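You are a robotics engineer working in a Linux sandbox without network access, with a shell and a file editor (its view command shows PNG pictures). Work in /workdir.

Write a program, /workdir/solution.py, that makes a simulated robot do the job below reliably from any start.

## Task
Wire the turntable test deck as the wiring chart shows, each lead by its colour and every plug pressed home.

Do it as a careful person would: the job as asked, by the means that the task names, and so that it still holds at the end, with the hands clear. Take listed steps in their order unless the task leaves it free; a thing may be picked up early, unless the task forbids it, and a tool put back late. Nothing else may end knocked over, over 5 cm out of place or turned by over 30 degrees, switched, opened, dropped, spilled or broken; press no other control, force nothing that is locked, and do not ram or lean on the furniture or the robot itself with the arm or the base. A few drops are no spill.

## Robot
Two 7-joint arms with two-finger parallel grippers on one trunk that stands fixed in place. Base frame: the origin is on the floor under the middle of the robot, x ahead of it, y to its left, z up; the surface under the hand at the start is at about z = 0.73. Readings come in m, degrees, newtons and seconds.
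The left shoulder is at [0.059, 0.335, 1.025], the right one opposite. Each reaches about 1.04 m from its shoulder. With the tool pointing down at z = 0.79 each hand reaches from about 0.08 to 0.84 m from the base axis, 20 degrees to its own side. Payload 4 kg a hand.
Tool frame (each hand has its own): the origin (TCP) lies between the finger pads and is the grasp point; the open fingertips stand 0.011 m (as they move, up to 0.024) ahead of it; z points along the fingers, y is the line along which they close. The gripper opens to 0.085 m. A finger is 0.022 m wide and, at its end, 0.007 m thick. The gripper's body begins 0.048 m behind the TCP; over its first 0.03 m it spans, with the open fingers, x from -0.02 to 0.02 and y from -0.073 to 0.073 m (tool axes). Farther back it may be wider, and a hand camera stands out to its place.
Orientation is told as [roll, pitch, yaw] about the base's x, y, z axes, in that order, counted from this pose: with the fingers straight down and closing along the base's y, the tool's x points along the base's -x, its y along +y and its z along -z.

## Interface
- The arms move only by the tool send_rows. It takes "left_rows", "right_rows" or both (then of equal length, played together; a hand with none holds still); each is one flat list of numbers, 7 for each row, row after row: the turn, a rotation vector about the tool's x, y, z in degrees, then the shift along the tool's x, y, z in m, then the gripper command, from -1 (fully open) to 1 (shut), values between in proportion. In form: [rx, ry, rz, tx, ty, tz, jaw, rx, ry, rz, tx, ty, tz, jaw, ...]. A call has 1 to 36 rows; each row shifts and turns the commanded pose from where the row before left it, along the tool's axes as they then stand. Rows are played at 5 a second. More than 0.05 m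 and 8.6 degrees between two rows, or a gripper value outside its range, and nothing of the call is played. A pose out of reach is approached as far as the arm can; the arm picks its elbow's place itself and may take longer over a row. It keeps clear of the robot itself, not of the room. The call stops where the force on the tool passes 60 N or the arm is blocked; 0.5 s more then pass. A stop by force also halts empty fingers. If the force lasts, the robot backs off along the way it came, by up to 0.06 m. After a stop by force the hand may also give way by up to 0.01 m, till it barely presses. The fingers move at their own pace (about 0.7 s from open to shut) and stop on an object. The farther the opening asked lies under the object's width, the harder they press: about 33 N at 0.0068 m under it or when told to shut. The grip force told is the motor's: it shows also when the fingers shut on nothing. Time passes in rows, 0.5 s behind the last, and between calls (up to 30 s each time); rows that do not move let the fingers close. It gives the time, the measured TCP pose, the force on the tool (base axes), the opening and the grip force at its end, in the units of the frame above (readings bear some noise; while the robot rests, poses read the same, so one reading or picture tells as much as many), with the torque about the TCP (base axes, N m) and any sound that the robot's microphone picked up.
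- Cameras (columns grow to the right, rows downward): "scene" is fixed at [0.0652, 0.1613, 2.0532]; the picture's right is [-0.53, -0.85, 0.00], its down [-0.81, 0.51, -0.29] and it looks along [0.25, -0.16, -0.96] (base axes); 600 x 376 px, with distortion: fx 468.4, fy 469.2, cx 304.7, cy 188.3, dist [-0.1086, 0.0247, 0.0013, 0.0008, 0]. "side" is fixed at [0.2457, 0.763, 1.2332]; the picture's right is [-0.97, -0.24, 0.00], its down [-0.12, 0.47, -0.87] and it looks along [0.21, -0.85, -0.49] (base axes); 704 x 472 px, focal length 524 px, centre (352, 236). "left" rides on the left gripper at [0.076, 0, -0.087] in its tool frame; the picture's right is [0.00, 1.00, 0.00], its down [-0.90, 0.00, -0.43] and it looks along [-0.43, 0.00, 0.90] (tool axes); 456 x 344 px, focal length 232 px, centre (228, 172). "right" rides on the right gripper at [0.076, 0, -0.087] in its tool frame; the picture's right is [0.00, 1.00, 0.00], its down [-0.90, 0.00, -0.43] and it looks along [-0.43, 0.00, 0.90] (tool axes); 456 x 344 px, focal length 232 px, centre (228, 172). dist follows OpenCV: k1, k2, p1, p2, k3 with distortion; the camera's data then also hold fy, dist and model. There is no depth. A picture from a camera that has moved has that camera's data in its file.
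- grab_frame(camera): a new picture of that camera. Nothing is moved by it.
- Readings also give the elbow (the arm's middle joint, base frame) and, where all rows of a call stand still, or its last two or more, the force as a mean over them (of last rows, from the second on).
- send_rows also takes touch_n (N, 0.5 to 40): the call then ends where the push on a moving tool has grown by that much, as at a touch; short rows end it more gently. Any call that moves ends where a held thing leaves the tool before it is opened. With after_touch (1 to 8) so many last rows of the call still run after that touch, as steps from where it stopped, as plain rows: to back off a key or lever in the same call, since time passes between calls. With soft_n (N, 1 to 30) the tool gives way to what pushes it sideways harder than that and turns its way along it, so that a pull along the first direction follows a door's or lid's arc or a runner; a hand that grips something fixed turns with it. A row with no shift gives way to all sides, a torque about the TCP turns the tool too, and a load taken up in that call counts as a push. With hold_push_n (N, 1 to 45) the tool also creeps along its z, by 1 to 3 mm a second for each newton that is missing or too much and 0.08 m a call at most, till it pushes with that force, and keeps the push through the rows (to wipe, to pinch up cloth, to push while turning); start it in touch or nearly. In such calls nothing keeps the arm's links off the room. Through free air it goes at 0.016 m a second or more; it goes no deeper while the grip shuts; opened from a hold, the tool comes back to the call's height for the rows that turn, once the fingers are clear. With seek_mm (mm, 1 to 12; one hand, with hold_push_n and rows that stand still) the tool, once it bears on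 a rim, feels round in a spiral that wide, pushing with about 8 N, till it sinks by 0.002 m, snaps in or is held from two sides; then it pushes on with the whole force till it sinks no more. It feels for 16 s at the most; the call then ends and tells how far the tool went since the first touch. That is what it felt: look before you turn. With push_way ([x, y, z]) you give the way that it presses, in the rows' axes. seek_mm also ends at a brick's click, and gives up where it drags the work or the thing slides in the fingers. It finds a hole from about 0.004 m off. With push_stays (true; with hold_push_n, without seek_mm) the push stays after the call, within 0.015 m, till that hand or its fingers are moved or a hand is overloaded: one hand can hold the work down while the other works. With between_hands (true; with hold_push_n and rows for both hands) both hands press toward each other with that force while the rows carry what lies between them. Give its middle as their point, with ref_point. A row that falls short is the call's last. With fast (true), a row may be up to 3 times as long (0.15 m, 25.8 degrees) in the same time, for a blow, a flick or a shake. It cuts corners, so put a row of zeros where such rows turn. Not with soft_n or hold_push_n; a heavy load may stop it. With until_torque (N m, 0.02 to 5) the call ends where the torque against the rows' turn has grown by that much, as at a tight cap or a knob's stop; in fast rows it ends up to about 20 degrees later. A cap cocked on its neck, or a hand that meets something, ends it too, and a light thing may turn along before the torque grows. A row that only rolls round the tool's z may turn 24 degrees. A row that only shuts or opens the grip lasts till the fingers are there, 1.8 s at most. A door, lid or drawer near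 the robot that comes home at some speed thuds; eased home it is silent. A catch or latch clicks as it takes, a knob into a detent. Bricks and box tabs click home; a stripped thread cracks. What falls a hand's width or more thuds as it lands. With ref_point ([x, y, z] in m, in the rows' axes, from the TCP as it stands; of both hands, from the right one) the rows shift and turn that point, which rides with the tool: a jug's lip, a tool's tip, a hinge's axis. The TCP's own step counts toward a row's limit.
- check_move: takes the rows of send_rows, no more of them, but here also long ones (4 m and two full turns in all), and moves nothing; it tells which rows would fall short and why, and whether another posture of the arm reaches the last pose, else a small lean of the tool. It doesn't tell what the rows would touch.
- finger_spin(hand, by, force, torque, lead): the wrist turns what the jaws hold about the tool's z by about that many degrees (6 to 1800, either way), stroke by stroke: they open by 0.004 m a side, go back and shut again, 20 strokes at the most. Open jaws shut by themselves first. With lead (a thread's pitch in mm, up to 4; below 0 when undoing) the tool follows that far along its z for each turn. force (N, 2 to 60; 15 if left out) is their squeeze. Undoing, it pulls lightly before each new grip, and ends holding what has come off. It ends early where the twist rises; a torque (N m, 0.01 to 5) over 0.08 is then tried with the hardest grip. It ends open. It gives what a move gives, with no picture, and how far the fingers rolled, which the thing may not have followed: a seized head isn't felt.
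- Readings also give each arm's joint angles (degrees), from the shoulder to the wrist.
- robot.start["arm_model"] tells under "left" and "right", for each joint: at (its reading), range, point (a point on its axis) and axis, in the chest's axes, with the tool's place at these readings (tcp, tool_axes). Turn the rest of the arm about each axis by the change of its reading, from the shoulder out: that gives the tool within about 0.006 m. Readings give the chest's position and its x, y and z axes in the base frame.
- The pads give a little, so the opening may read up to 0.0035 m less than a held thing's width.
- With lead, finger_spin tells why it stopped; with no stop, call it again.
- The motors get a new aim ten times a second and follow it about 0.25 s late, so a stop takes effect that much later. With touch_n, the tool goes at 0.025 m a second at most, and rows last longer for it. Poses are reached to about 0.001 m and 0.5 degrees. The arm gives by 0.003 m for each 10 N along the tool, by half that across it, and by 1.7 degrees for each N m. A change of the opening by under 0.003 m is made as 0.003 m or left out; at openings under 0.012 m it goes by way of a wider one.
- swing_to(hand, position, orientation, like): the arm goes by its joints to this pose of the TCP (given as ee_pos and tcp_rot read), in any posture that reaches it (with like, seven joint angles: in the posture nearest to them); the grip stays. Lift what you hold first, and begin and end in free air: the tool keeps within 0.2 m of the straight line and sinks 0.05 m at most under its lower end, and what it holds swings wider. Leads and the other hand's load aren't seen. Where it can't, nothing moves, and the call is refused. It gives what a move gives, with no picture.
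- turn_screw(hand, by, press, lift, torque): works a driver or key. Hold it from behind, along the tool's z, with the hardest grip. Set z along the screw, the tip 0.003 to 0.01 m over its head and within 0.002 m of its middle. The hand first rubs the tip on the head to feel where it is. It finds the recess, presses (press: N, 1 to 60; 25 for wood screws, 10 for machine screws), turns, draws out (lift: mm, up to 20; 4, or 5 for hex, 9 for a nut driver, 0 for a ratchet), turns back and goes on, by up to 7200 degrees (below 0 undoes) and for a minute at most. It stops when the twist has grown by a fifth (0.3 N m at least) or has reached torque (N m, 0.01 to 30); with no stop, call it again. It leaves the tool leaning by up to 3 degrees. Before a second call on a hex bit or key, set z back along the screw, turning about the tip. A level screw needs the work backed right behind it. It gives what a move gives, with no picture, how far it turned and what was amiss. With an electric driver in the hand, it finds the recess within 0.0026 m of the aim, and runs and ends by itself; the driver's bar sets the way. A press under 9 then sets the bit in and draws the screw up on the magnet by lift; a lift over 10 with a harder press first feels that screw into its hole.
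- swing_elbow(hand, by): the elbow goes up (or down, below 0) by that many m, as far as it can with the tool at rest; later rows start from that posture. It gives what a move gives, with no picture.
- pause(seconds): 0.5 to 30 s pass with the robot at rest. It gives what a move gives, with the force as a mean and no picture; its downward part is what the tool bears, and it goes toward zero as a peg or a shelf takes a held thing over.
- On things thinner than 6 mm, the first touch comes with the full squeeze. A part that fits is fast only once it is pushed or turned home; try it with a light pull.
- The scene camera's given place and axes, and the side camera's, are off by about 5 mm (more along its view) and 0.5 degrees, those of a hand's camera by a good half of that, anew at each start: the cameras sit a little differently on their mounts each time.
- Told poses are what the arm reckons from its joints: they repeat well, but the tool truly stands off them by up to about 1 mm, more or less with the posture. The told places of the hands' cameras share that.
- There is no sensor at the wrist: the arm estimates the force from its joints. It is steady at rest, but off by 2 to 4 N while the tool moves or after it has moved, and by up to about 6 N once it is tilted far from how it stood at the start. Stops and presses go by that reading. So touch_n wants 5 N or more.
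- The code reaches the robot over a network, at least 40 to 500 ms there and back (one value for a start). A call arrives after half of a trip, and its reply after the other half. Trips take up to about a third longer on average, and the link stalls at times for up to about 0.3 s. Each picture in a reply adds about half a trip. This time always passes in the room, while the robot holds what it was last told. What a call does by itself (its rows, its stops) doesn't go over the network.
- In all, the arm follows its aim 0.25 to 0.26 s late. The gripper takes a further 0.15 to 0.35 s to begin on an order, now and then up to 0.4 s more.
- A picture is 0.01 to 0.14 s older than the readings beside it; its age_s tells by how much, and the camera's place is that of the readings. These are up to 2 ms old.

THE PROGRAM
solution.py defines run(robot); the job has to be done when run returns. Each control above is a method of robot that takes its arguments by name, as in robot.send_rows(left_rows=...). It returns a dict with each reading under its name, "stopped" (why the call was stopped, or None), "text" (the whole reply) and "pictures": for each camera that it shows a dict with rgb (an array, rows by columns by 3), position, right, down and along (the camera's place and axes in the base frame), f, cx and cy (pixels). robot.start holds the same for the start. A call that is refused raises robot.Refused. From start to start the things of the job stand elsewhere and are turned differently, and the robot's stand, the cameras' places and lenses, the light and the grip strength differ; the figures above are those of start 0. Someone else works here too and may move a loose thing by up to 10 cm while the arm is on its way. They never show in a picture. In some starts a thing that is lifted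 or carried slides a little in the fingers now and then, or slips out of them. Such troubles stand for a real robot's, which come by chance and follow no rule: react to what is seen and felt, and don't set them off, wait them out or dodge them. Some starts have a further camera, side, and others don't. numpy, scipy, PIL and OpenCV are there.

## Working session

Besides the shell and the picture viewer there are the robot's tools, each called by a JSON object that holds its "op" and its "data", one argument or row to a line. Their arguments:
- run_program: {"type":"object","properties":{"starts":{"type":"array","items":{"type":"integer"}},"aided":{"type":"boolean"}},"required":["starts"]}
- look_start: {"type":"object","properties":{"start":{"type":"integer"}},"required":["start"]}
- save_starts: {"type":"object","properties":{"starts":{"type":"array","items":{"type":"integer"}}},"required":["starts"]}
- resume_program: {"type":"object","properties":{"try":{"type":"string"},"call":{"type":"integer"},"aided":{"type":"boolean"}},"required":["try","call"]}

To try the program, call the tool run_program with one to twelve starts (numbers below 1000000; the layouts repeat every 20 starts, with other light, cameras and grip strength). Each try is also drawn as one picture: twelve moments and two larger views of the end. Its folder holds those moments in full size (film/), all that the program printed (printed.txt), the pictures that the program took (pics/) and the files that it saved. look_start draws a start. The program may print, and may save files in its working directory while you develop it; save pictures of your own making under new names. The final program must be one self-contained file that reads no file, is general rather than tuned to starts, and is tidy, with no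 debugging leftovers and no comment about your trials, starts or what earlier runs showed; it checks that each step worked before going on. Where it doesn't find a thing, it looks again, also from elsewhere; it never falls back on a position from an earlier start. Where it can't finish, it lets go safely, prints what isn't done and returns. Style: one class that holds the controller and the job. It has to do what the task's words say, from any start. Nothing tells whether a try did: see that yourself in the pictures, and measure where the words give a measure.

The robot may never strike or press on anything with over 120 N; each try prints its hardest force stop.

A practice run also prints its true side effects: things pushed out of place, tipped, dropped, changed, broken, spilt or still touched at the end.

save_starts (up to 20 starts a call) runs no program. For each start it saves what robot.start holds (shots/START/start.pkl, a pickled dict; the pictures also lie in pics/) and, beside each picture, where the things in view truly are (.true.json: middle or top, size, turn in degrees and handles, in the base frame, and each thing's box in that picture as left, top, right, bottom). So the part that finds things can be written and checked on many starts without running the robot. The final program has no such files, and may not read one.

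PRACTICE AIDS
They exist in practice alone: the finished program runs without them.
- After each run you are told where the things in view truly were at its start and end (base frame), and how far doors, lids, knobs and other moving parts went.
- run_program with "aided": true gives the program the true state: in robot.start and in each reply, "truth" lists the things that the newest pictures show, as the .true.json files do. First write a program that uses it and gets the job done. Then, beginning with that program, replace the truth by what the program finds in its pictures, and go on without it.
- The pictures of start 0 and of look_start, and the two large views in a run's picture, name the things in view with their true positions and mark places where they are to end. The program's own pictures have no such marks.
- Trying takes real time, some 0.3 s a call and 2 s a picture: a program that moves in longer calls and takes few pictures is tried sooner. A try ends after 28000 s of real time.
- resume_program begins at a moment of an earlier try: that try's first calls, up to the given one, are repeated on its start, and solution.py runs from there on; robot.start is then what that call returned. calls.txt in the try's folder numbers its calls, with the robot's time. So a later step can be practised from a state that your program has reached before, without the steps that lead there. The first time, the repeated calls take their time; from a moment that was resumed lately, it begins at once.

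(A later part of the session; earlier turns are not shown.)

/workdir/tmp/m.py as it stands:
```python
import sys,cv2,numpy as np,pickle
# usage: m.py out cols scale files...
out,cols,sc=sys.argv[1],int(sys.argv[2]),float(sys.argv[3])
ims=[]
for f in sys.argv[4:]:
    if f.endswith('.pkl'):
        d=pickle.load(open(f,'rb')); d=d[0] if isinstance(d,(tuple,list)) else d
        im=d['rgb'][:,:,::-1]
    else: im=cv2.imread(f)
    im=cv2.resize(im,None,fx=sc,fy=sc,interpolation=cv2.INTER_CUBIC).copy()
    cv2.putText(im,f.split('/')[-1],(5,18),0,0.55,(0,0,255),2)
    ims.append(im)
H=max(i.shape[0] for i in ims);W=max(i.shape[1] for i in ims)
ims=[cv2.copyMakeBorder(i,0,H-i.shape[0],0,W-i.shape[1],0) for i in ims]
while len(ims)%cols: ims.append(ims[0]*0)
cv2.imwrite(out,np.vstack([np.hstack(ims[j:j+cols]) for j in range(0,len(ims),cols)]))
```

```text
right [ 0.49 -0.2   1.04 20.    0.  ] err [ 0.1 -0.3  0. ] [-0.1  0.  -0.1] [-11.5, 46.2, -60.3, 61.2, 26.1, 106.8, 139.8] None 3.4
right [  0.33  -0.52   1.05   0.   -45.  ] err [-1.1  0.   0.1] [-0.1 -0.1 -0.3] [-92.8, 11.2, -67.2, 100.6, 10.7, 75.2, 158.0] None 8.1
left [ 0.537  0.     1.018 10.     0.   ] err [-0.3 -0.4 -0.5] [ 0.1 -0.  -0. ] [24.7, 49.5, -23.5, 39.1, 11.3, 101.5, 139.9] None 10.6
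left [  0.42   0.     1.05 -35.     0.  ] err [-0.2  0.4 -0.1] [ 0.2 -0.1 -0.3] [50.6, 13.1, -12.7, 102.0, 42.3, 55.2, 95.9] None 13.9
left [ 0.552  0.     0.873 15.     0.   ] err [ 0.1  0.1 -0.5] [-0.  -0.  -0.2] [23.0, 59.5, -20.5, 45.8, 8.9, 88.9, 143.3] None 17.2
left [  0.463   0.      0.886 -25.      0.   ] err [-0.4  0.8  0.3] [ 0.1 -0.   0. ] [51.3, 29.5, 1.5, 106.0, 35.0, 33.0, 102.1] None 20.3
left [  0.49    0.      0.907 -10.     70.   ] err [ 0.5 -0.1 -0.5] [ 0.3  0.1 -0.1] [47.2, 41.1, 8.4, 73.7, 4.2, 69.4, 67.8] None 24.2
left [ 4.80e-01  8.00e-03  9.06e-01 -5.00e+00  1.40e+02] err [-0.1 -0.2 -0.3] [-0.1 -0.2  0. ] [49.3, 40.7, 21.8, 75.7, -14.1, 71.1, 13.4] None 28.1
left [ 0.33  0.52  1.05  0.   45.  ] err [-0.3  0.4 -1.1] [ 0.1  0.1 -0.2] [-43.4, 4.1, -8.6, 101.9, 0.7, 74.1, 169.8] None 33.1
right [ 0.537  0.     1.018 10.     0.   ] err [-0.1  0.2 -0. ] [ 0.1  0.1 -0.1] [17.6, 54.9, -53.8, 38.4, 34.0, 105.3, 130.2] None 37.3
right [ 0.552  0.     0.873 15.     0.   ] err [-0.2 -0.3 -0.6] [ 0.1 -0.  -0.1] [14.4, 66.2, -53.6, 45.4, 36.3, 93.7, 130.5] None 40.0
right [  0.463   0.      0.886 -25.      0.   ] err [-0.3 -0.   0. ] [-0.1  0.  -0.1] [24.4, 35.8, -38.8, 104.8, 62.0, 48.9, 80.8] None 43.3
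right [  0.49   -0.      0.907 -10.    -70.   ] err [-0.2  0.5 -0.8] [-0.1  0.3  0.1] [27.1, 44.9, -30.4, 72.7, 30.5, 74.9, 49.2] None 47.3
right [ 4.80e-01 -8.00e-03  9.06e-01 -5.00e+00 -1.40e+02] err [-0.4  0.6  0. ] [-0.1  0.1 -0. ] [28.4, 41.5, -17.1, 74.2, 11.7, 71.1, -6.2] None 51.2
right [  0.33  -0.52   1.05   0.   -45.  ] err [-0.8  0.1 -0.2] [ 0.1 -0.1 -0.1] [-98.6, 31.5, -96.5, 100.6, 31.3, 84.2, 132.5] None 56.2

start 9: the program ran to its end; ended at 52 s after 30 calls; force stops 0; side effects: none; picture: runs/006_start9/film.png
truly, at the start (base frame, m): black lead middle [0.341, -0.164, 0.733]; black plug middle [0.281, -0.088, 0.736], turned -111.0 degrees; black plug middle [0.265, -0.129, 0.736], turned -111.0 degrees; red lead middle [0.537, 0.275, 0.733]; red plug middle [0.469, 0.307, 0.736], turned -114.0 degrees; red plug middle [0.451, 0.267, 0.736], turned -114.0 degrees; yellow lead middle [0.383, 0.178, 0.733]; yellow plug middle [0.29, 0.172, 0.736], turned -72.0 degrees; yellow plug middle [0.303, 0.13, 0.736], turned -72.0 degrees; blue lead middle [0.491, -0.344, 0.733]; blue plug middle [0.4, -0.321, 0.736], turned -90.0 degrees; blue plug middle [0.4, -0.365, 0.736], turned -90.0 degrees; wiring chart middle [0.669, 0.091, 0.863], turned -90.0 degrees; scrap tray middle [0.419, 0.515, 0.742], turned -90.0 degrees
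truly, at the end (base frame, m): black lead middle [0.341, -0.164, 0.733]; black plug middle [0.281, -0.088, 0.736], turned -111.0 degrees; black plug middle [0.265, -0.129, 0.736], turned -111.0 degrees; red lead middle [0.537, 0.275, 0.733]; red plug middle [0.469, 0.307, 0.736], turned -114.0 degrees; red plug middle [0.451, 0.267, 0.736], turned -114.0 degrees; yellow lead middle [0.383, 0.178, 0.733]; yellow plug middle [0.29, 0.172, 0.736], turned -72.0 degrees; yellow plug middle [0.303, 0.13, 0.736], turned -72.0 degrees; blue lead middle [0.491, -0.344, 0.733]; blue plug middle [0.4, -0.321, 0.736], turned -90.0 degrees; blue plug middle [0.4, -0.365, 0.736], turned -90.0 degrees; circuit board middle [0.319, -0.585, 0.742], turned -92.0 degrees; display lens middle [0.319, -0.45, 0.737], turned -85.0 degrees; rack hook middle [0.392, 0.662, 0.762], turned -90.0 degrees; scrap tray middle [0.419, 0.515, 0.742], turned -90.0 degrees
left [ 0.49  0.2   1.04 20.    0.  ] err [-0.4 -0.4  0.4] [-0.1 -0.2  0.1] [2.9, 36.3, -21.4, 62.2, 5.0, 101.9, 157.6] None 1.5
right [ 0.49 -0.2   1.04 20.    0.  ] err [-0.5  0.2 -0.3] [ 0.1 -0.1 -0. ] [-5.0, 39.9, -40.0, 61.8, 14.4, 103.2, 149.6] None 3.2
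right [  0.33  -0.52   1.05   0.   -45.  ] err [-0.3 -0.2  0. ] [ 0.1 -0.  -0.2] [-58.2, 4.9, -24.6, 101.3, 2.0, 74.3, 167.9] None 7.1
left [ 0.537  0.     1.018 10.     0.   ] err [-0.2  0.  -0. ] [ 0.3 -0.  -0.1] [25.6, 49.3, -20.7, 38.8, 9.5, 101.7, 140.8] None 9.6
left [  0.42   0.     1.05 -35.     0.  ] err [-0.5 -0.2  0.5] [ 0.  -0.1  0.1] [53.5, 13.0, -9.2, 101.9, 41.2, 54.9, 96.4] None 12.4
left [ 0.552  0.     0.873 15.     0.   ] err [ 0.1 -0.4 -0.1] [ 0.1 -0.  -0.1] [24.1, 59.2, -17.7, 45.7, 6.7, 89.1, 144.3] None 15.4
left [  0.463   0.      0.886 -25.      0.   ] err [-0.5  0.2  0.5] [-0.1  0.1  0.2] [53.4, 29.4, 4.5, 106.0, 32.2, 32.3, 104.3] None 18.2
left [  0.49    0.      0.907 -10.     70.   ] err [-0.  -0.4 -0. ] [ 0.1 -0.3 -0. ] [48.9, 40.8, 11.4, 74.3, 2.4, 68.7, 69.1] None 21.8
left [ 4.80e-01  8.00e-03  9.06e-01 -5.00e+00  1.40e+02] err [-0.  -0.5 -0.2] [-0.2 -0.1 -0.1] [50.8, 41.1, 24.6, 75.6, -16.0, 71.6, 14.9] None 25.4
left [ 0.33  0.52  1.05  0.   45.  ] err [-0.7  0.5 -0.5] [-0.1 -0.4 -0.1] [-33.5, 3.5, 2.4, 102.4, -0.4, 73.9, 171.1] None 30.0
right [ 0.537  0.     1.018 10.     0.   ] err [-0.4  0.4 -0.3] [0.2 0.1 0.2] [20.3, 51.9, -39.7, 38.9, 23.0, 102.8, 134.9] None 34.2
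right [ 0.552  0.     0.873 15.     0.   ] err [-0.2  0.2  0.2] [-0.   0.1  0.2] [18.0, 62.6, -38.2, 45.3, 23.4, 91.0, 136.4] None 36.5
right [  0.463   0.      0.886 -25.      0.   ] err [-0.7 -0.   0.3] [-0.1 -0.  -0. ] [36.4, 31.4, -20.2, 105.3, 50.7, 40.3, 89.1] None 39.3
right [  0.49   -0.      0.907 -10.    -70.   ] err [ 0.1  0.5 -0.1] [0.3 0.  0.1] [35.1, 41.7, -13.9, 73.6, 19.1, 70.8, 57.0] None 42.9
right [ 4.80e-01 -8.00e-03  9.06e-01 -5.00e+00 -1.40e+02] err [ 0.2 -0.2  0. ] [ 0.3  0.1 -0.1] [36.7, 40.0, -1.1, 74.9, 0.7, 70.0, 2.1] None 46.4
right [  0.33  -0.52   1.05   0.   -45.  ] err [ 0.  -0.5 -0.1] [ 0.1 -0.1  0.2] [-92.4, 11.4, -66.7, 100.5, 10.6, 75.2, 158.6] None 51.0

start 10: the program ran to its end; ended at 44 s after 30 calls; force stops 0; side effects: none; picture: runs/006_start10/film.png
truly, at the start (base frame, m): black lead middle [0.439, -0.222, 0.733]; black plug middle [0.347, -0.191, 0.736], turned -79.0 degrees; black plug middle [0.356, -0.234, 0.736], turned -79.0 degrees; red lead middle [0.551, 0.323, 0.733]; red plug middle [0.457, 0.324, 0.736], turned -77.0 degrees; red plug middle [0.467, 0.281, 0.736], turned -77.0 degrees; yellow lead middle [0.628, 0.144, 0.733]; yellow plug middle [0.535, 0.159, 0.736], turned -85.0 degrees; yellow plug middle [0.539, 0.115, 0.736], turned -86.0 degrees; blue lead middle [0.563, -0.373, 0.733]; blue plug middle [0.47, -0.369, 0.736], turned -79.0 degrees; blue plug middle [0.478, -0.412, 0.736], turned -79.0 degrees; display lens middle [0.419, -0.5, 0.737], turned -85.0 degrees; wiring chart middle [0.773, -0.114, 0.863], turned -105.0 degrees
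truly, at the end (base frame, m): black lead middle [0.439, -0.222, 0.733]; black plug middle [0.347, -0.191, 0.736], turned -79.0 degrees; black plug middle [0.356, -0.234, 0.736], turned -79.0 degrees; red lead middle [0.551, 0.323, 0.733]; red plug middle [0.457, 0.324, 0.736], turned -77.0 degrees; red plug middle [0.467, 0.281, 0.736], turned -77.0 degrees; yellow lead middle [0.628, 0.144, 0.733]; yellow plug middle [0.535, 0.159, 0.736], turned -85.0 degrees; yellow plug middle [0.539, 0.115, 0.736], turned -86.0 degrees; blue lead middle [0.563, -0.373, 0.733]; blue plug middle [0.47, -0.369, 0.736], turned -79.0 degrees; blue plug middle [0.478, -0.412, 0.736], turned -79.0 degrees; display lens middle [0.419, -0.5, 0.737], turned -85.0 degrees; rack hook middle [0.492, 0.612, 0.762], turned -90.0 degrees; circuit board middle [0.419, -0.635, 0.742], turned -92.0 degrees; scrap tray middle [0.519, 0.465, 0.742], turned -90.0 degrees
left [ 0.49  0.2   1.04 20.    0.  ] err [-0.1  0.1  0. ] [-0.2 -0.1 -0.2] [2.3, 36.6, -22.6, 62.1, 5.6, 102.0, 157.5] None 1.4
right [ 0.49 -0.2   1.04 20.    0.  ] err [-0.7  0.3  0.2] [-0.1  0.  -0.2] [-13.6, 50.2, -70.9, 61.2, 32.6, 109.5, 134.2] None 2.8
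right [  0.33  -0.52   1.05   0.   -45.  ] err [-0.9 -0.4 -0.1] [-0.1 -0.   0.1] [-99.2, 28.6, -93.8, 100.6, 28.9, 82.5, 135.8] None 6.1
left [ 0.537  0.     1.018 10.     0.   ] err [-0.4 -0.2 -0.4] [0.  0.1 0. ] [25.0, 49.3, -21.8, 39.1, 10.0, 101.4, 140.6] None 8.1
left [  0.42   0.     1.05 -35.     0.  ] err [-0.6  0.3  0.2] [-0.2 -0.   0.2] [52.4, 13.0, -10.5, 102.0, 41.4, 55.0, 96.1] None 10.4
left [ 0.552  0.     0.873 15.     0.   ] err [-0.6  0.4  0.1] [-0.2  0.2 -0.1] [23.4, 59.2, -18.9, 46.0, 7.3, 88.9, 144.1] None 12.9
left [  0.463   0.      0.886 -25.      0.   ] err [0.2 0.3 0. ] [-0.1 -0.1  0.1] [52.9, 29.5, 3.6, 106.1, 33.6, 32.2, 103.2] None 15.2
left [  0.49    0.      0.907 -10.     70.   ] err [-0.4 -0.2  0.1] [ 0.1 -0.3 -0.2] [48.3, 40.7, 10.2, 74.5, 3.2, 68.6, 68.5] None 18.2
left [ 4.80e-01  8.00e-03  9.06e-01 -5.00e+00  1.40e+02] err [-0.2 -0.2 -0.1] [-0.2  0.1 -0.2] [50.3, 41.0, 23.9, 75.7, -15.7, 71.5, 14.8] None 21.2
left [ 0.33  0.52  1.05  0.   45.  ] err [-0.8  0.   0.6] [-0.1 -0.1 -0.1] [-34.3, 3.6, 1.3, 102.1, -0.3, 74.3, 170.9] None 25.5
right [ 0.537  0.     1.018 10.     0.   ] err [-0.5  0.1  0.1] [ 0.  -0.2  0. ] [16.4, 56.4, -60.9, 38.8, 39.8, 106.4, 127.9] None 29.5
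right [ 0.552  0.     0.873 15.     0.   ] err [ 0.1 -0.1 -0.4] [-0.1 -0.1 -0.1] [13.5, 67.9, -59.6, 45.2, 41.6, 95.4, 128.5] None 31.3
right [  0.463   0.      0.886 -25.      0.   ] err [-0.   0.5  0.1] [0.2 0.1 0.1] [18.1, 39.8, -49.6, 104.8, 68.2, 54.9, 77.0] None 33.6
right [  0.49   -0.      0.907 -10.    -70.   ] err [-0.4 -0.6 -0.5] [-0.1  0.1 -0.1] [22.3, 47.5, -41.3, 72.9, 38.3, 78.0, 43.8] None 36.6
right [ 4.80e-01 -8.00e-03  9.06e-01 -5.00e+00 -1.40e+02] err [ 0.1 -0.3  0. ] [-0.  -0.  -0.2] [22.1, 43.6, -29.5, 74.1, 20.4, 72.6, -12.7] None 39.7
right [  0.33  -0.52   1.05   0.   -45.  ] err [-1.   0.3 -0.1] [ 0.3  0.1 -0.1] [-96.8, 35.4, -99.8, 100.4, 34.6, 87.3, 127.8] None 43.8

start 11: the program ran to its end; ended at 42 s after 30 calls; force stops 0; side effects: none; picture: runs/006_start11/film.png
truly, at the start (base frame, m): black lead middle [0.434, -0.233, 0.733]; black plug middle [0.338, -0.238, 0.736], turned -59.0 degrees; black plug middle [0.361, -0.276, 0.736], turned -59.0 degrees; red lead middle [0.344, 0.171, 0.733]; red plug middle [0.258, 0.196, 0.736], turned -102.0 degrees; red plug middle [0.249, 0.153, 0.736], turned -102.0 degrees; yellow lead middle [0.498, 0.128, 0.733]; yellow plug middle [0.43, 0.189, 0.736], turned -122.0 degrees; yellow plug middle [0.406, 0.152, 0.736], turned -122.0 degrees; blue lead middle [0.336, -0.322, 0.733]; blue plug middle [0.251, -0.282, 0.736], turned -102.0 degrees; blue plug middle [0.242, -0.325, 0.736], turned -102.0 degrees; wiring chart middle [0.666, 0.057, 0.863], turned -94.0 degrees; display lens middle [0.319, -0.5, 0.737], turned -85.0 degrees
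truly, at the end (base frame, m): black lead middle [0.434, -0.233, 0.733]; black plug middle [0.338, -0.238, 0.736], turned -59.0 degrees; black plug middle [0.361, -0.276, 0.736], turned -59.0 degrees; red lead middle [0.344, 0.171, 0.733]; red plug middle [0.258, 0.196, 0.736], turned -102.0 degrees; red plug middle [0.249, 0.153, 0.736], turned -102.0 degrees; yellow lead middle [0.498, 0.128, 0.733]; yellow plug middle [0.43, 0.189, 0.736], turned -122.0 degrees; yellow plug middle [0.406, 0.152, 0.736], turned -122.0 degrees; blue lead middle [0.336, -0.322, 0.733]; blue plug middle [0.251, -0.282, 0.736], turned -102.0 degrees; blue plug middle [0.242, -0.325, 0.736], turned -102.0 degrees; rack hook middle [0.392, 0.612, 0.762], turned -90.0 degrees; display lens middle [0.319, -0.5, 0.737], turned -85.0 degrees; scrap tray middle [0.419, 0.465, 0.742], turned -90.0 degrees; circuit board middle [0.319, -0.635, 0.742], turned -92.0 degrees
left [ 0.49  0.2   1.04 20.    0.  ] err [ 0.3 -0.2 -0.2] [0.1 0.1 0.3] [0.1, 37.6, -27.8, 61.7, 8.2, 102.5, 154.7] None 1.4
right [ 0.49 -0.2   1.04 20.    0.  ] err [-0.2 -0.1  0. ] [0.1 0.2 0.1] [-13.1, 49.0, -67.7, 61.1, 30.5, 108.7, 136.2] None 2.8
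right [  0.33  -0.52   1.05   0.   -45.  ] err [-0.7 -0.7 -0.1] [ 0.1 -0.2 -0.2] [-100.1, 22.9, -87.6, 100.5, 23.2, 79.2, 142.9] None 5.5
left [ 0.537  0.     1.018 10.     0.   ] err [-0.6  0.4 -0.2] [-0.   0.1  0.2] [23.7, 49.7, -26.2, 39.2, 13.2, 101.5, 138.9] None 7.6
left [  0.42   0.     1.05 -35.     0.  ] err [-0.5 -0.3  0. ] [-0.1 -0.   0. ] [48.2, 13.4, -15.7, 101.7, 42.9, 55.9, 95.1] None 9.8
left [ 0.552  0.     0.873 15.     0.   ] err [-0.1  0.  -0.3] [-0.  -0.1 -0.1] [22.3, 59.7, -22.9, 46.0, 10.9, 88.9, 142.2] None 12.1
left [  0.463   0.      0.886 -25.      0.   ] err [-0.7 -0.  -0.5] [-0.   0.1  0.1] [50.7, 29.6, 0.6, 106.0, 35.8, 33.2, 101.2] None 14.2
left [  0.49    0.      0.907 -10.     70.   ] err [-0.5 -0.4 -0.8] [ 0.1 -0.  -0. ] [46.9, 40.8, 7.7, 74.2, 4.8, 68.9, 67.2] None 17.0
left [ 4.80e-01  8.00e-03  9.06e-01 -5.00e+00  1.40e+02] err [-0.2 -0.3 -0.4] [ 0.1  0.  -0. ] [49.1, 40.9, 21.3, 75.4, -13.6, 71.4, 13.0] None 19.9
left [ 0.33  0.52  1.05  0.   45.  ] err [-1.   0.6 -0.6] [-0.1 -0.3 -0. ] [-45.5, 3.9, -10.4, 102.0, 0.4, 74.0, 170.0] None 23.9
right [ 0.537  0.     1.018 10.     0.   ] err [-0.1 -0.2 -0.3] [ 0.   0.2 -0.1] [16.9, 56.1, -58.4, 38.1, 37.8, 106.3, 128.9] None 27.8
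right [ 0.552  0.     0.873 15.     0.   ] err [-0.8  0.3 -0.1] [-0.1  0.4  0.1] [14.1, 67.6, -57.5, 44.6, 39.6, 95.5, 129.5] None 29.5
right [  0.463   0.      0.886 -25.      0.   ] err [ 0.2 -0.   0.1] [-0.1  0.1 -0.2] [19.9, 38.7, -46.6, 104.5, 66.3, 53.5, 78.0] None 31.6
right [  0.49   -0.      0.907 -10.    -70.   ] err [-0.9 -0.2 -0.3] [-0.   0.1 -0. ] [24.0, 46.3, -37.3, 72.9, 35.4, 76.6, 45.7] None 34.4
right [ 4.80e-01 -8.00e-03  9.06e-01 -5.00e+00 -1.40e+02] err [ 0.1 -0.6  0.2] [-0.1  0.  -0.3] [24.1, 42.8, -25.3, 74.0, 17.4, 72.2, -10.5] None 37.3
right [  0.33  -0.52   1.05   0.   -45.  ] err [-0.6 -0.7 -0.2] [ 0.2  0.1 -0. ] [-97.7, 33.1, -97.6, 100.4, 32.7, 85.5, 130.8] None 41.4
```

```bash
cd /workdir; python3 tmp/m.py tmp/a.png 4 1 $(for s in 1 2 5 7 8 11; do echo runs/006_start$s/right_survey.pkl runs/006_start$s/left_survey.pkl; done) ; python3 tmp/m.py tmp/b.png 5 0.85 $(for s in 1 5 8; do echo runs/006_start$s/left_{chart,c0,c1,c2,c3}.pkl; done)
```

```text
(no output)
```

View /workdir/tmp/a.png

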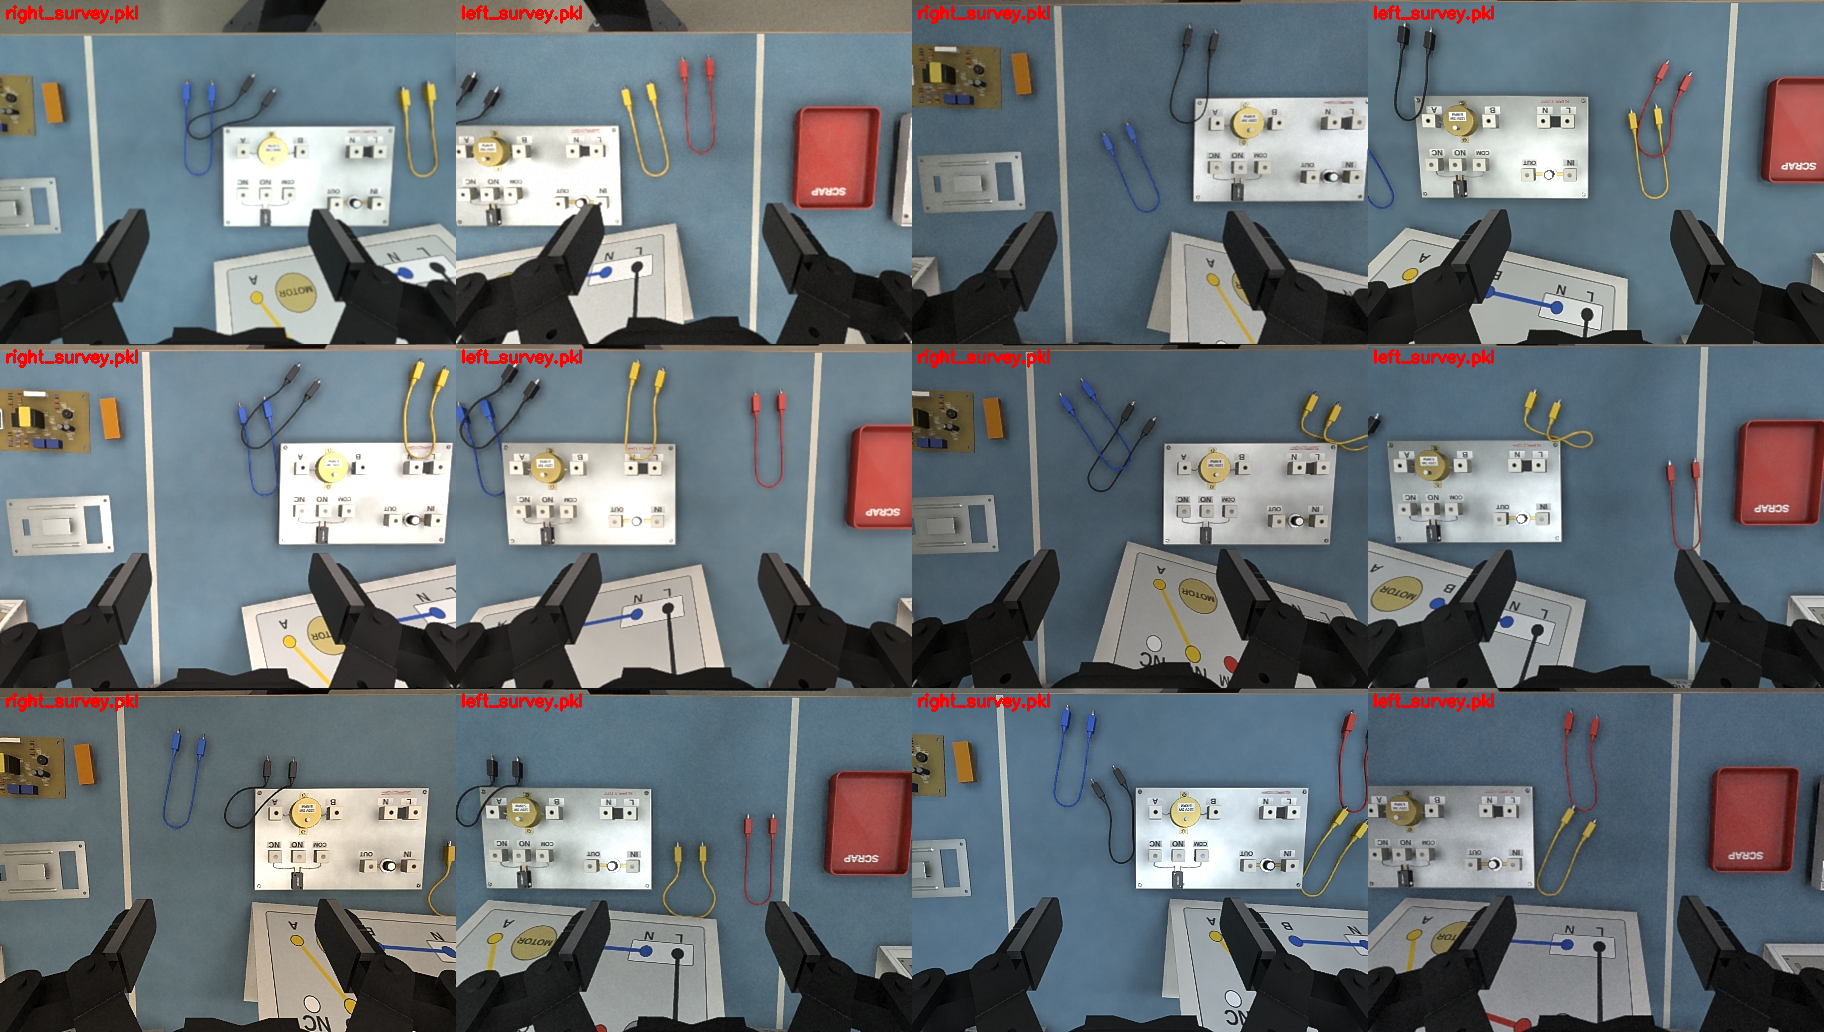

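View /workdir/tmp/b.png

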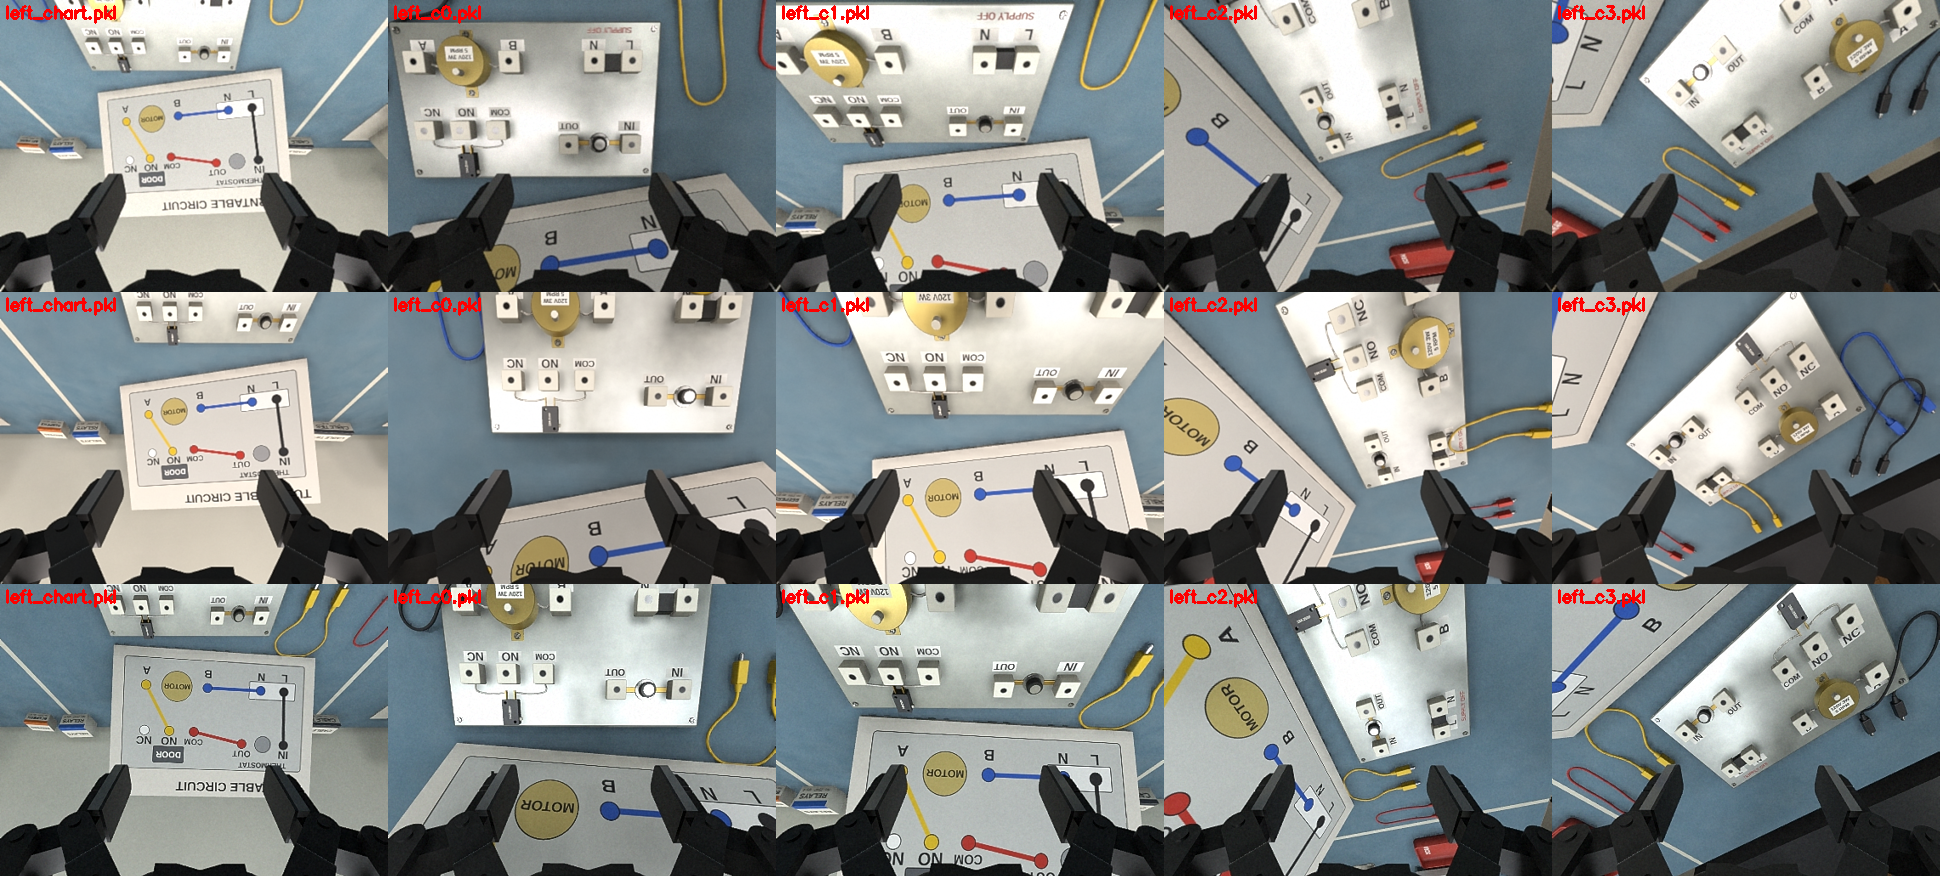

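```bash
cd /workdir; cat > tmp/col.py <<'E'
import pickle,numpy as np,cv2
def proj(p,X):
    X=np.asarray(X)-p['position'];d=X@p['along']
    return np.stack([p['cx']+p['f']*(X@p['right'])/d-.5,p['cy']+p['f']*(X@p['down'])/d-.5],-1)
for s in range(12):
  for h in ('left','right'):
    p,l,T=pickle.load(open(f'runs/006_start{s}/{h}_survey.pkl','rb'))
    im=p['rgb'].astype(float)
    t=np.median(im[40:200].reshape(-1,3),0)
    o=f'{s} {h[0]} table {t.astype(int)} {np.round(np.log(t[[0,2]]/t[1]),2)} '
    done=set()
    for x in T:
        if 'plug' in x['name'] and x['name'] not in done:
            u,v=proj(p,np.array(x['centre'])+[0.005,0,0.006])
            if 10<u<446 and 10<v<200:
                done.add(x['name'])
                w=im[int(v)-3:int(v)+5,int(u)-3:int(u)+5].reshape(-1,3)
                d=np.linalg.norm(np.log((w+5)/(t+5)),axis=1); c=np.median(w[d>np.percentile(d,60)],0)
                r=np.log((c+5)/(t+5))
                o+=f"| {x['name'][:3]} {r[0]-r[1]:.2f} {r[2]-r[1]:.2f} L{r.mean():.2f} "
    print(o)
E
python3 tmp/col.py
```

```text
0 l table [ 92 116 126] [-0.23  0.08] | bla 0.06 -0.02 L-0.73 | red 0.93 -0.15 L-0.01 | yel 0.33 -1.21 L0.23 
0 r table [ 85 106 114] [-0.22  0.07] | bla 0.14 -0.10 L-0.66 | yel 0.36 -1.29 L-0.88 | blu -0.09 0.25 L-0.25 
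1 l table [117 138 150] [-0.17  0.08] | bla 0.05 -0.04 L-1.43 | red 1.12 -0.21 L-0.27 | yel 0.26 -1.09 L0.22 
1 r table [105 134 150] [-0.24  0.11] | bla 0.15 -0.08 L-0.52 | yel 0.36 -1.10 L0.19 | blu -0.11 0.36 L-0.23 
2 l table [ 99 120 132] [-0.19  0.1 ] | bla 0.13 -0.07 L-0.78 | red 0.90 -0.16 L0.01 | yel 0.33 -0.94 L0.30 
2 r table [ 84 102 114] [-0.19  0.11] | bla 0.13 -0.07 L-0.53 | blu -0.06 0.22 L-0.30 
3 l table [112 132 146] [-0.16  0.1 ] | red 0.88 -0.13 L-0.21 | yel 0.29 -1.22 L0.14 
3 r table [ 92 111 121] [-0.19  0.09] | bla 0.12 -0.06 L-0.61 | yel 0.34 -1.04 L0.26 | blu -0.20 0.48 L-0.06 
4 l table [102 126 130] [-0.21  0.03] | bla 0.13 -0.09 L-0.78 | red 0.96 -0.15 L-0.02 | yel 0.35 -1.21 L0.08 | blu -0.23 0.54 L-0.15 
4 r table [ 96 111 112] [-0.15  0.01] | bla 0.15 -0.08 L-0.30 | yel 0.34 -1.00 L0.30 | blu -0.14 0.46 L0.03 
5 l table [112 128 138] [-0.13  0.08] | bla 0.14 -0.09 L-0.77 | red 0.92 -0.14 L-0.05 | yel 0.31 -1.23 L0.12 | blu -0.28 0.54 L-0.23 
5 r table [124 143 157] [-0.14  0.09] | bla 0.15 -0.06 L-0.45 | yel 0.23 -0.95 L0.23 | blu -0.16 0.46 L-0.10 
6 l table [ 88 106 116] [-0.19  0.09] | bla 0.16 -0.09 L-0.75 | red 1.05 -0.17 L-0.15 | yel 0.36 -1.12 L0.14 
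6 r table [ 91 110 120] [-0.19  0.09] | bla 0.11 -0.06 L-0.54 | blu -0.13 0.39 L-0.48 
7 l table [ 86 104 119] [-0.19  0.13] | red 0.96 -0.17 L-0.03 | yel 0.33 -1.21 L0.20 
7 r table [ 75  90 101] [-0.18  0.12] | bla 0.09 -0.11 L-0.63 | yel 0.34 -1.01 L0.35 | blu -0.23 0.55 L-0.11 
8 l table [ 90 110 123] [-0.2   0.11] | bla 0.12 -0.06 L-0.69 | red 1.17 -0.17 L-0.76 | yel 0.28 -0.51 L-0.45 
8 r table [ 96 108 111] [-0.12  0.03] | bla 0.14 -0.09 L-0.87 | blu -0.23 0.52 L-0.11 
9 l table [ 98 117 126] [-0.18  0.07] | bla 0.13 -0.09 L-0.82 | red 0.85 -0.15 L0.00 | yel 0.34 -1.21 L0.16 
9 r table [ 95 117 125] [-0.21  0.07] | bla 0.16 -0.08 L-0.60 | yel 0.36 -1.17 L0.19 | blu -0.08 0.41 L-0.11 
10 l table [ 90 107 114] [-0.17  0.06] | red 0.92 -0.14 L0.02 
10 r table [ 78  99 110] [-0.24  0.11] | bla 0.09 -0.07 L-0.70 | blu -0.12 0.41 L-0.12 
11 l table [ 77  92 108] [-0.18  0.16] | red 1.09 -0.20 L-0.15 | yel 0.33 -0.92 L0.29 
11 r table [ 89 115 136] [-0.26  0.17] | bla 0.11 -0.05 L-0.65 | red 1.11 -0.19 L-0.16 | yel 0.35 -1.04 L0.20 | blu -0.25 0.52 L-0.16 
```

```bash
cd /workdir; mkdir -p dev; cat > dev/proto1.py <<'E'
import pickle,numpy as np,cv2,time
from scipy.optimize import least_squares
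from scipy.spatial.transform import Rotation as Rot
SOCK=dict(A=(-.045,-.115),B=(-.045,-.015),N=(-.045,.075),L=(-.045,.115),NC=(.028,-.115),NO=(.028,-.075),COM=(.028,-.035),OUT=(.045,.046),IN=(.045,.115))
ZS=0.758
def cam(p,e):
    R=np.array([p['right'],p['down'],p['along']]).T
    U,_,V=np.linalg.svd(R);R=U@V
    return p['position']+R@e[:3],R@Rot.from_rotvec(e[3:]).as_matrix()
def proj(p,X,e=np.zeros(6)):
    c,R=cam(p,e);Y=(X-c)@R
    return Y[...,:2]/Y[...,2:]*p['f']+[p['cx']-.5,p['cy']-.5]
def samp(m,uv,fill=0):
    uv=uv.astype('f4');sh=uv.shape[:-1];uv=uv.reshape(-1,sh[-1],2)
    return cv2.remap(m,uv,None,cv2.INTER_LINEAR,borderValue=fill).reshape(sh)
def place(d,P):
    P=np.asarray(P);c,s=np.cos(d[2]),np.sin(d[2])
    return P@np.array([[c,s,0],[-s,c,0],[0,0,1]])+[d[0],d[1],0]
def load(s,n): return pickle.load(open(f'runs/006_start{s}/{n}.pkl','rb'))[0]
def deckness(p):
    L=np.log(cv2.GaussianBlur(p['rgb'].astype('f4'),(0,0),1)+6)
    c=L[...,2]-L[...,0]
    t=np.median(c[:200][c[:200]>0.15])
    m=np.clip((t-c)/0.25,0,1)*2-1
    m[205:]=0
    return m.astype('f4')
def coarse(views):
    P=[];W=[]
    for off,w in((-.006,1),(.006,-1)):
        a,b=.09+off,.1475+off
        for t in np.linspace(-.9,.9,8):
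            P+=[(a,t*b,.742),(-a,t*b,.742),(t*a,b,.742),(t*a,-b,.742)];W+=[w]*4
    xs,ys=np.meshgrid(np.arange(.35,.65,.003),np.arange(-.2,.2,.003));G=np.stack([xs.ravel(),ys.ravel(),0*xs.ravel()],1)
    best=(-1,)
    ms=[deckness(p) for p in views]
    for yaw in np.radians(np.arange(-12,13,2)):
        X=G[:,None]+place((0,0,yaw),P)
        sc=sum(samp(m,proj(p,X))@W for p,m in zip(views,ms))/len(W)
        sc=cv2.GaussianBlur(sc.reshape(xs.shape),(0,0),1.5).ravel()
        i=sc.argmax()
        if sc[i]>best[0]: best=(sc[i],np.array([*G[i,:2],yaw]))
    return best
g=np.arange(-60,61)*.00025;GX,GY=np.meshgrid(g,g);PATCH=np.stack([GX,GY,0*GX],-1)
r=np.hypot(GX,GY)[32:-32,32:-32]
T=np.clip((r-.003)/.001+.5,0,1).astype('f4')
def hole(p,X,e,rad):
    uv=proj(p,X+PATCH,e)
    c=uv[60,60]
    if not(8<c[0]<448 and 8<c[1]<195): return None
    im=samp(p['rgb'].astype('f4').mean(2),uv,0)
    m=cv2.matchTemplate(im,T,cv2.TM_CCOEFF_NORMED)
    m[np.hypot(GX,GY)[28:-28,28:-28]>rad]=-1
    i,j=np.unravel_index(m.argmax(),m.shape)
    if m[i,j]<.8: return None
    return uv[i+28,j+28],m[i,j]
def solve(obs,d,E,S,free=False):
    def f(x):
        Sx=S+(x[15:].reshape(-1,3) if free else 0)
        o=[(proj(p,place(x[:3],Sx[k]),x[3+6*h:9+6*h])-uv)/.5 for p,h,k,uv in obs]
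        return np.r_[np.ravel(o),x[3:15]/np.tile([.003]*3+[.005]*3,2),x[15:]/.01]
    r=least_squares(f,np.r_[d,E.ravel(),np.zeros(27 if free else 0)],loss='soft_l1',x_scale=.001)
    return r.x[:3],r.x[3:15].reshape(2,6),r
if __name__=='__main__':
  S=np.array([[*v,ZS] for v in SOCK.values()]);A=[]
  for s in range(12):
    t=time.time()
    sc,d=coarse([load(s,h+'_survey') for h in('left','right')]);d0=d.copy()
    E=np.zeros((2,6))
    for rad in(.008,.003):
        obs=[]
        for hi,h in enumerate(('left','right')):
            for n in('top','c0','c1','c2','c3'):
                p=load(s,f'{h}_{n}')
                for k in range(9):
                    o=hole(p,place(d,S[k]),E[hi],rad)
                    if o: obs.append((p,hi,k,o[0]))
        d,E,r=solve(obs,d,E,S)
    d,E,r=solve(obs,d,E,S,True)
    Sx=S+r.x[15:].reshape(-1,3);Sx[:,:2]-=Sx[3,:2]-S[3,:2];A.append(Sx)
    print(s,round(sc,2),np.round(d0,3),np.round(d,4),len(obs),'rms px',np.round(.5*np.sqrt(np.mean(r.fun[:2*len(obs)]**2)),2),np.round(E[:,:3].ravel()*1e3,1),np.round(np.degrees(E[:,3:]).ravel(),2),round(time.time()-t,1))
  print(np.round(np.mean(A,0)*1e3,1),np.round(np.std(A,0)*1e3,1))
E
python3 dev/proto1.py
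```

```text
0 0.75 [ 0.497 -0.002  0.   ] [ 0.4991 -0.0095  0.0019] 78 rms px 0.27 [-1.5  0.4 -0.1 -0.9  0.   7.4] [-0.07 -0.37  0.01  0.05 -0.21 -0.18] 2.7
1 0.77 [ 0.494 -0.059  0.   ] [ 0.4983 -0.0598  0.0031] 74 rms px 0.24 [ 0.2  1.8 -0.1  0.1 -0.7  0.3] [-0.06  0.18  0.14 -0.09 -0.07  0.  ] 2.6
2 1.28 [0.446 0.04  0.   ] [0.4485 0.0411 0.0044] 71 rms px 0.3 [ 2.7 -0.5 -1.9  1.2 -0.4  3.2] [-0.25 -0.11 -0.27  0.03 -0.27  0.13] 2.5
3 1.22 [ 0.449 -0.008  0.   ] [ 0.4493 -0.0098  0.0051] 72 rms px 0.28 [ 1.3  0.3 -1.6 -0.8  2.4 -2.3] [ 0.21 -0.19 -0.08  0.06 -0.17  0.04] 2.4
4 0.64 [0.497 0.091 0.   ] [0.4991 0.0905 0.0038] 71 rms px 0.34 [ 1.5  2.8 -3.3  2.3 -1.8  0.6] [-0.23 -0.06 -0.06 -0.03 -0.06  0.23] 2.2
5 1.31 [0.449 0.037 0.   ] [0.4492 0.0402 0.0028] 75 rms px 0.3 [ 0.2 -0.3 -2.9 -1.3 -1.  -2.4] [ 0.07  0.49 -0.02 -0.06  0.12  0.01] 2.5
6 0.68 [0.5  0.04 0.  ] [0.499  0.0402 0.0023] 79 rms px 0.56 [ 0.5  0.3 -1.7  0.8 -2.6  3.3] [ 0.46  0.04 -0.02 -0.17  0.04  0.1 ] 2.6
7 1.27 [ 0.446 -0.011  0.   ] [ 0.4492 -0.0096  0.0016] 72 rms px 0.38 [-0.4  1.3  0.8  1.1  2.6 -1.7] [-0.09  0.2   0.2   0.36 -0.04  0.06] 2.4
8 1.24 [ 0.449 -0.005  0.   ] [ 0.4488 -0.0093 -0.0023] 79 rms px 0.48 [-2.5 -3.1 -3.4 -2.7  0.  -1.1] [-0.08 -0.01 -0.3   0.63 -0.39  0.26] 2.4
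9 1.2 [ 0.449 -0.011  0.   ] [ 0.4482 -0.0096 -0.0005] 75 rms px 0.4 [-3.3 -1.1  1.4 -1.1 -0.5 -5.1] [-0.25  0.06  0.23 -0.12  0.22 -0.18] 2.5
10 0.65 [ 0.545 -0.062  0.   ] [ 0.5492 -0.0603  0.0008] 66 rms px 0.17 [ 0.7  0.8 -0.   0.5  1.5 -0.7] [ 0.1   0.35  0.04 -0.02  0.07 -0.04] 2.4
11 1.07 [ 0.449 -0.059  0.   ] [ 0.4499 -0.0592  0.0046] 69 rms px 0.3 [-0.3  1.2  0.5 -0.8 -0.4 -1.2] [ 0.14 -0.17 -0.1  -0.02  0.01  0.  ] 2.6
[[ -45.3 -114.7  758.1]
 [ -45.2  -14.9  758.1]
 [ -45.    74.9  758.1]
 [ -45.   115.   757.9]
 [  27.6 -115.   757.8]
 [  27.6  -75.   757.8]
 [  27.6  -35.   757.8]
 [  44.8   45.9  757.8]
 [  44.9  117.8  757.8]] [[0.2 0.8 0.7]
 [0.2 0.4 0.7]
 [0.1 0.3 0.7]
 [0.  0.  0.6]
 [0.2 0.7 0.5]
 [0.2 0.5 0.5]
 [0.2 0.4 0.5]
 [0.2 0.2 0.5]
 [0.2 0.2 0.5]]
```

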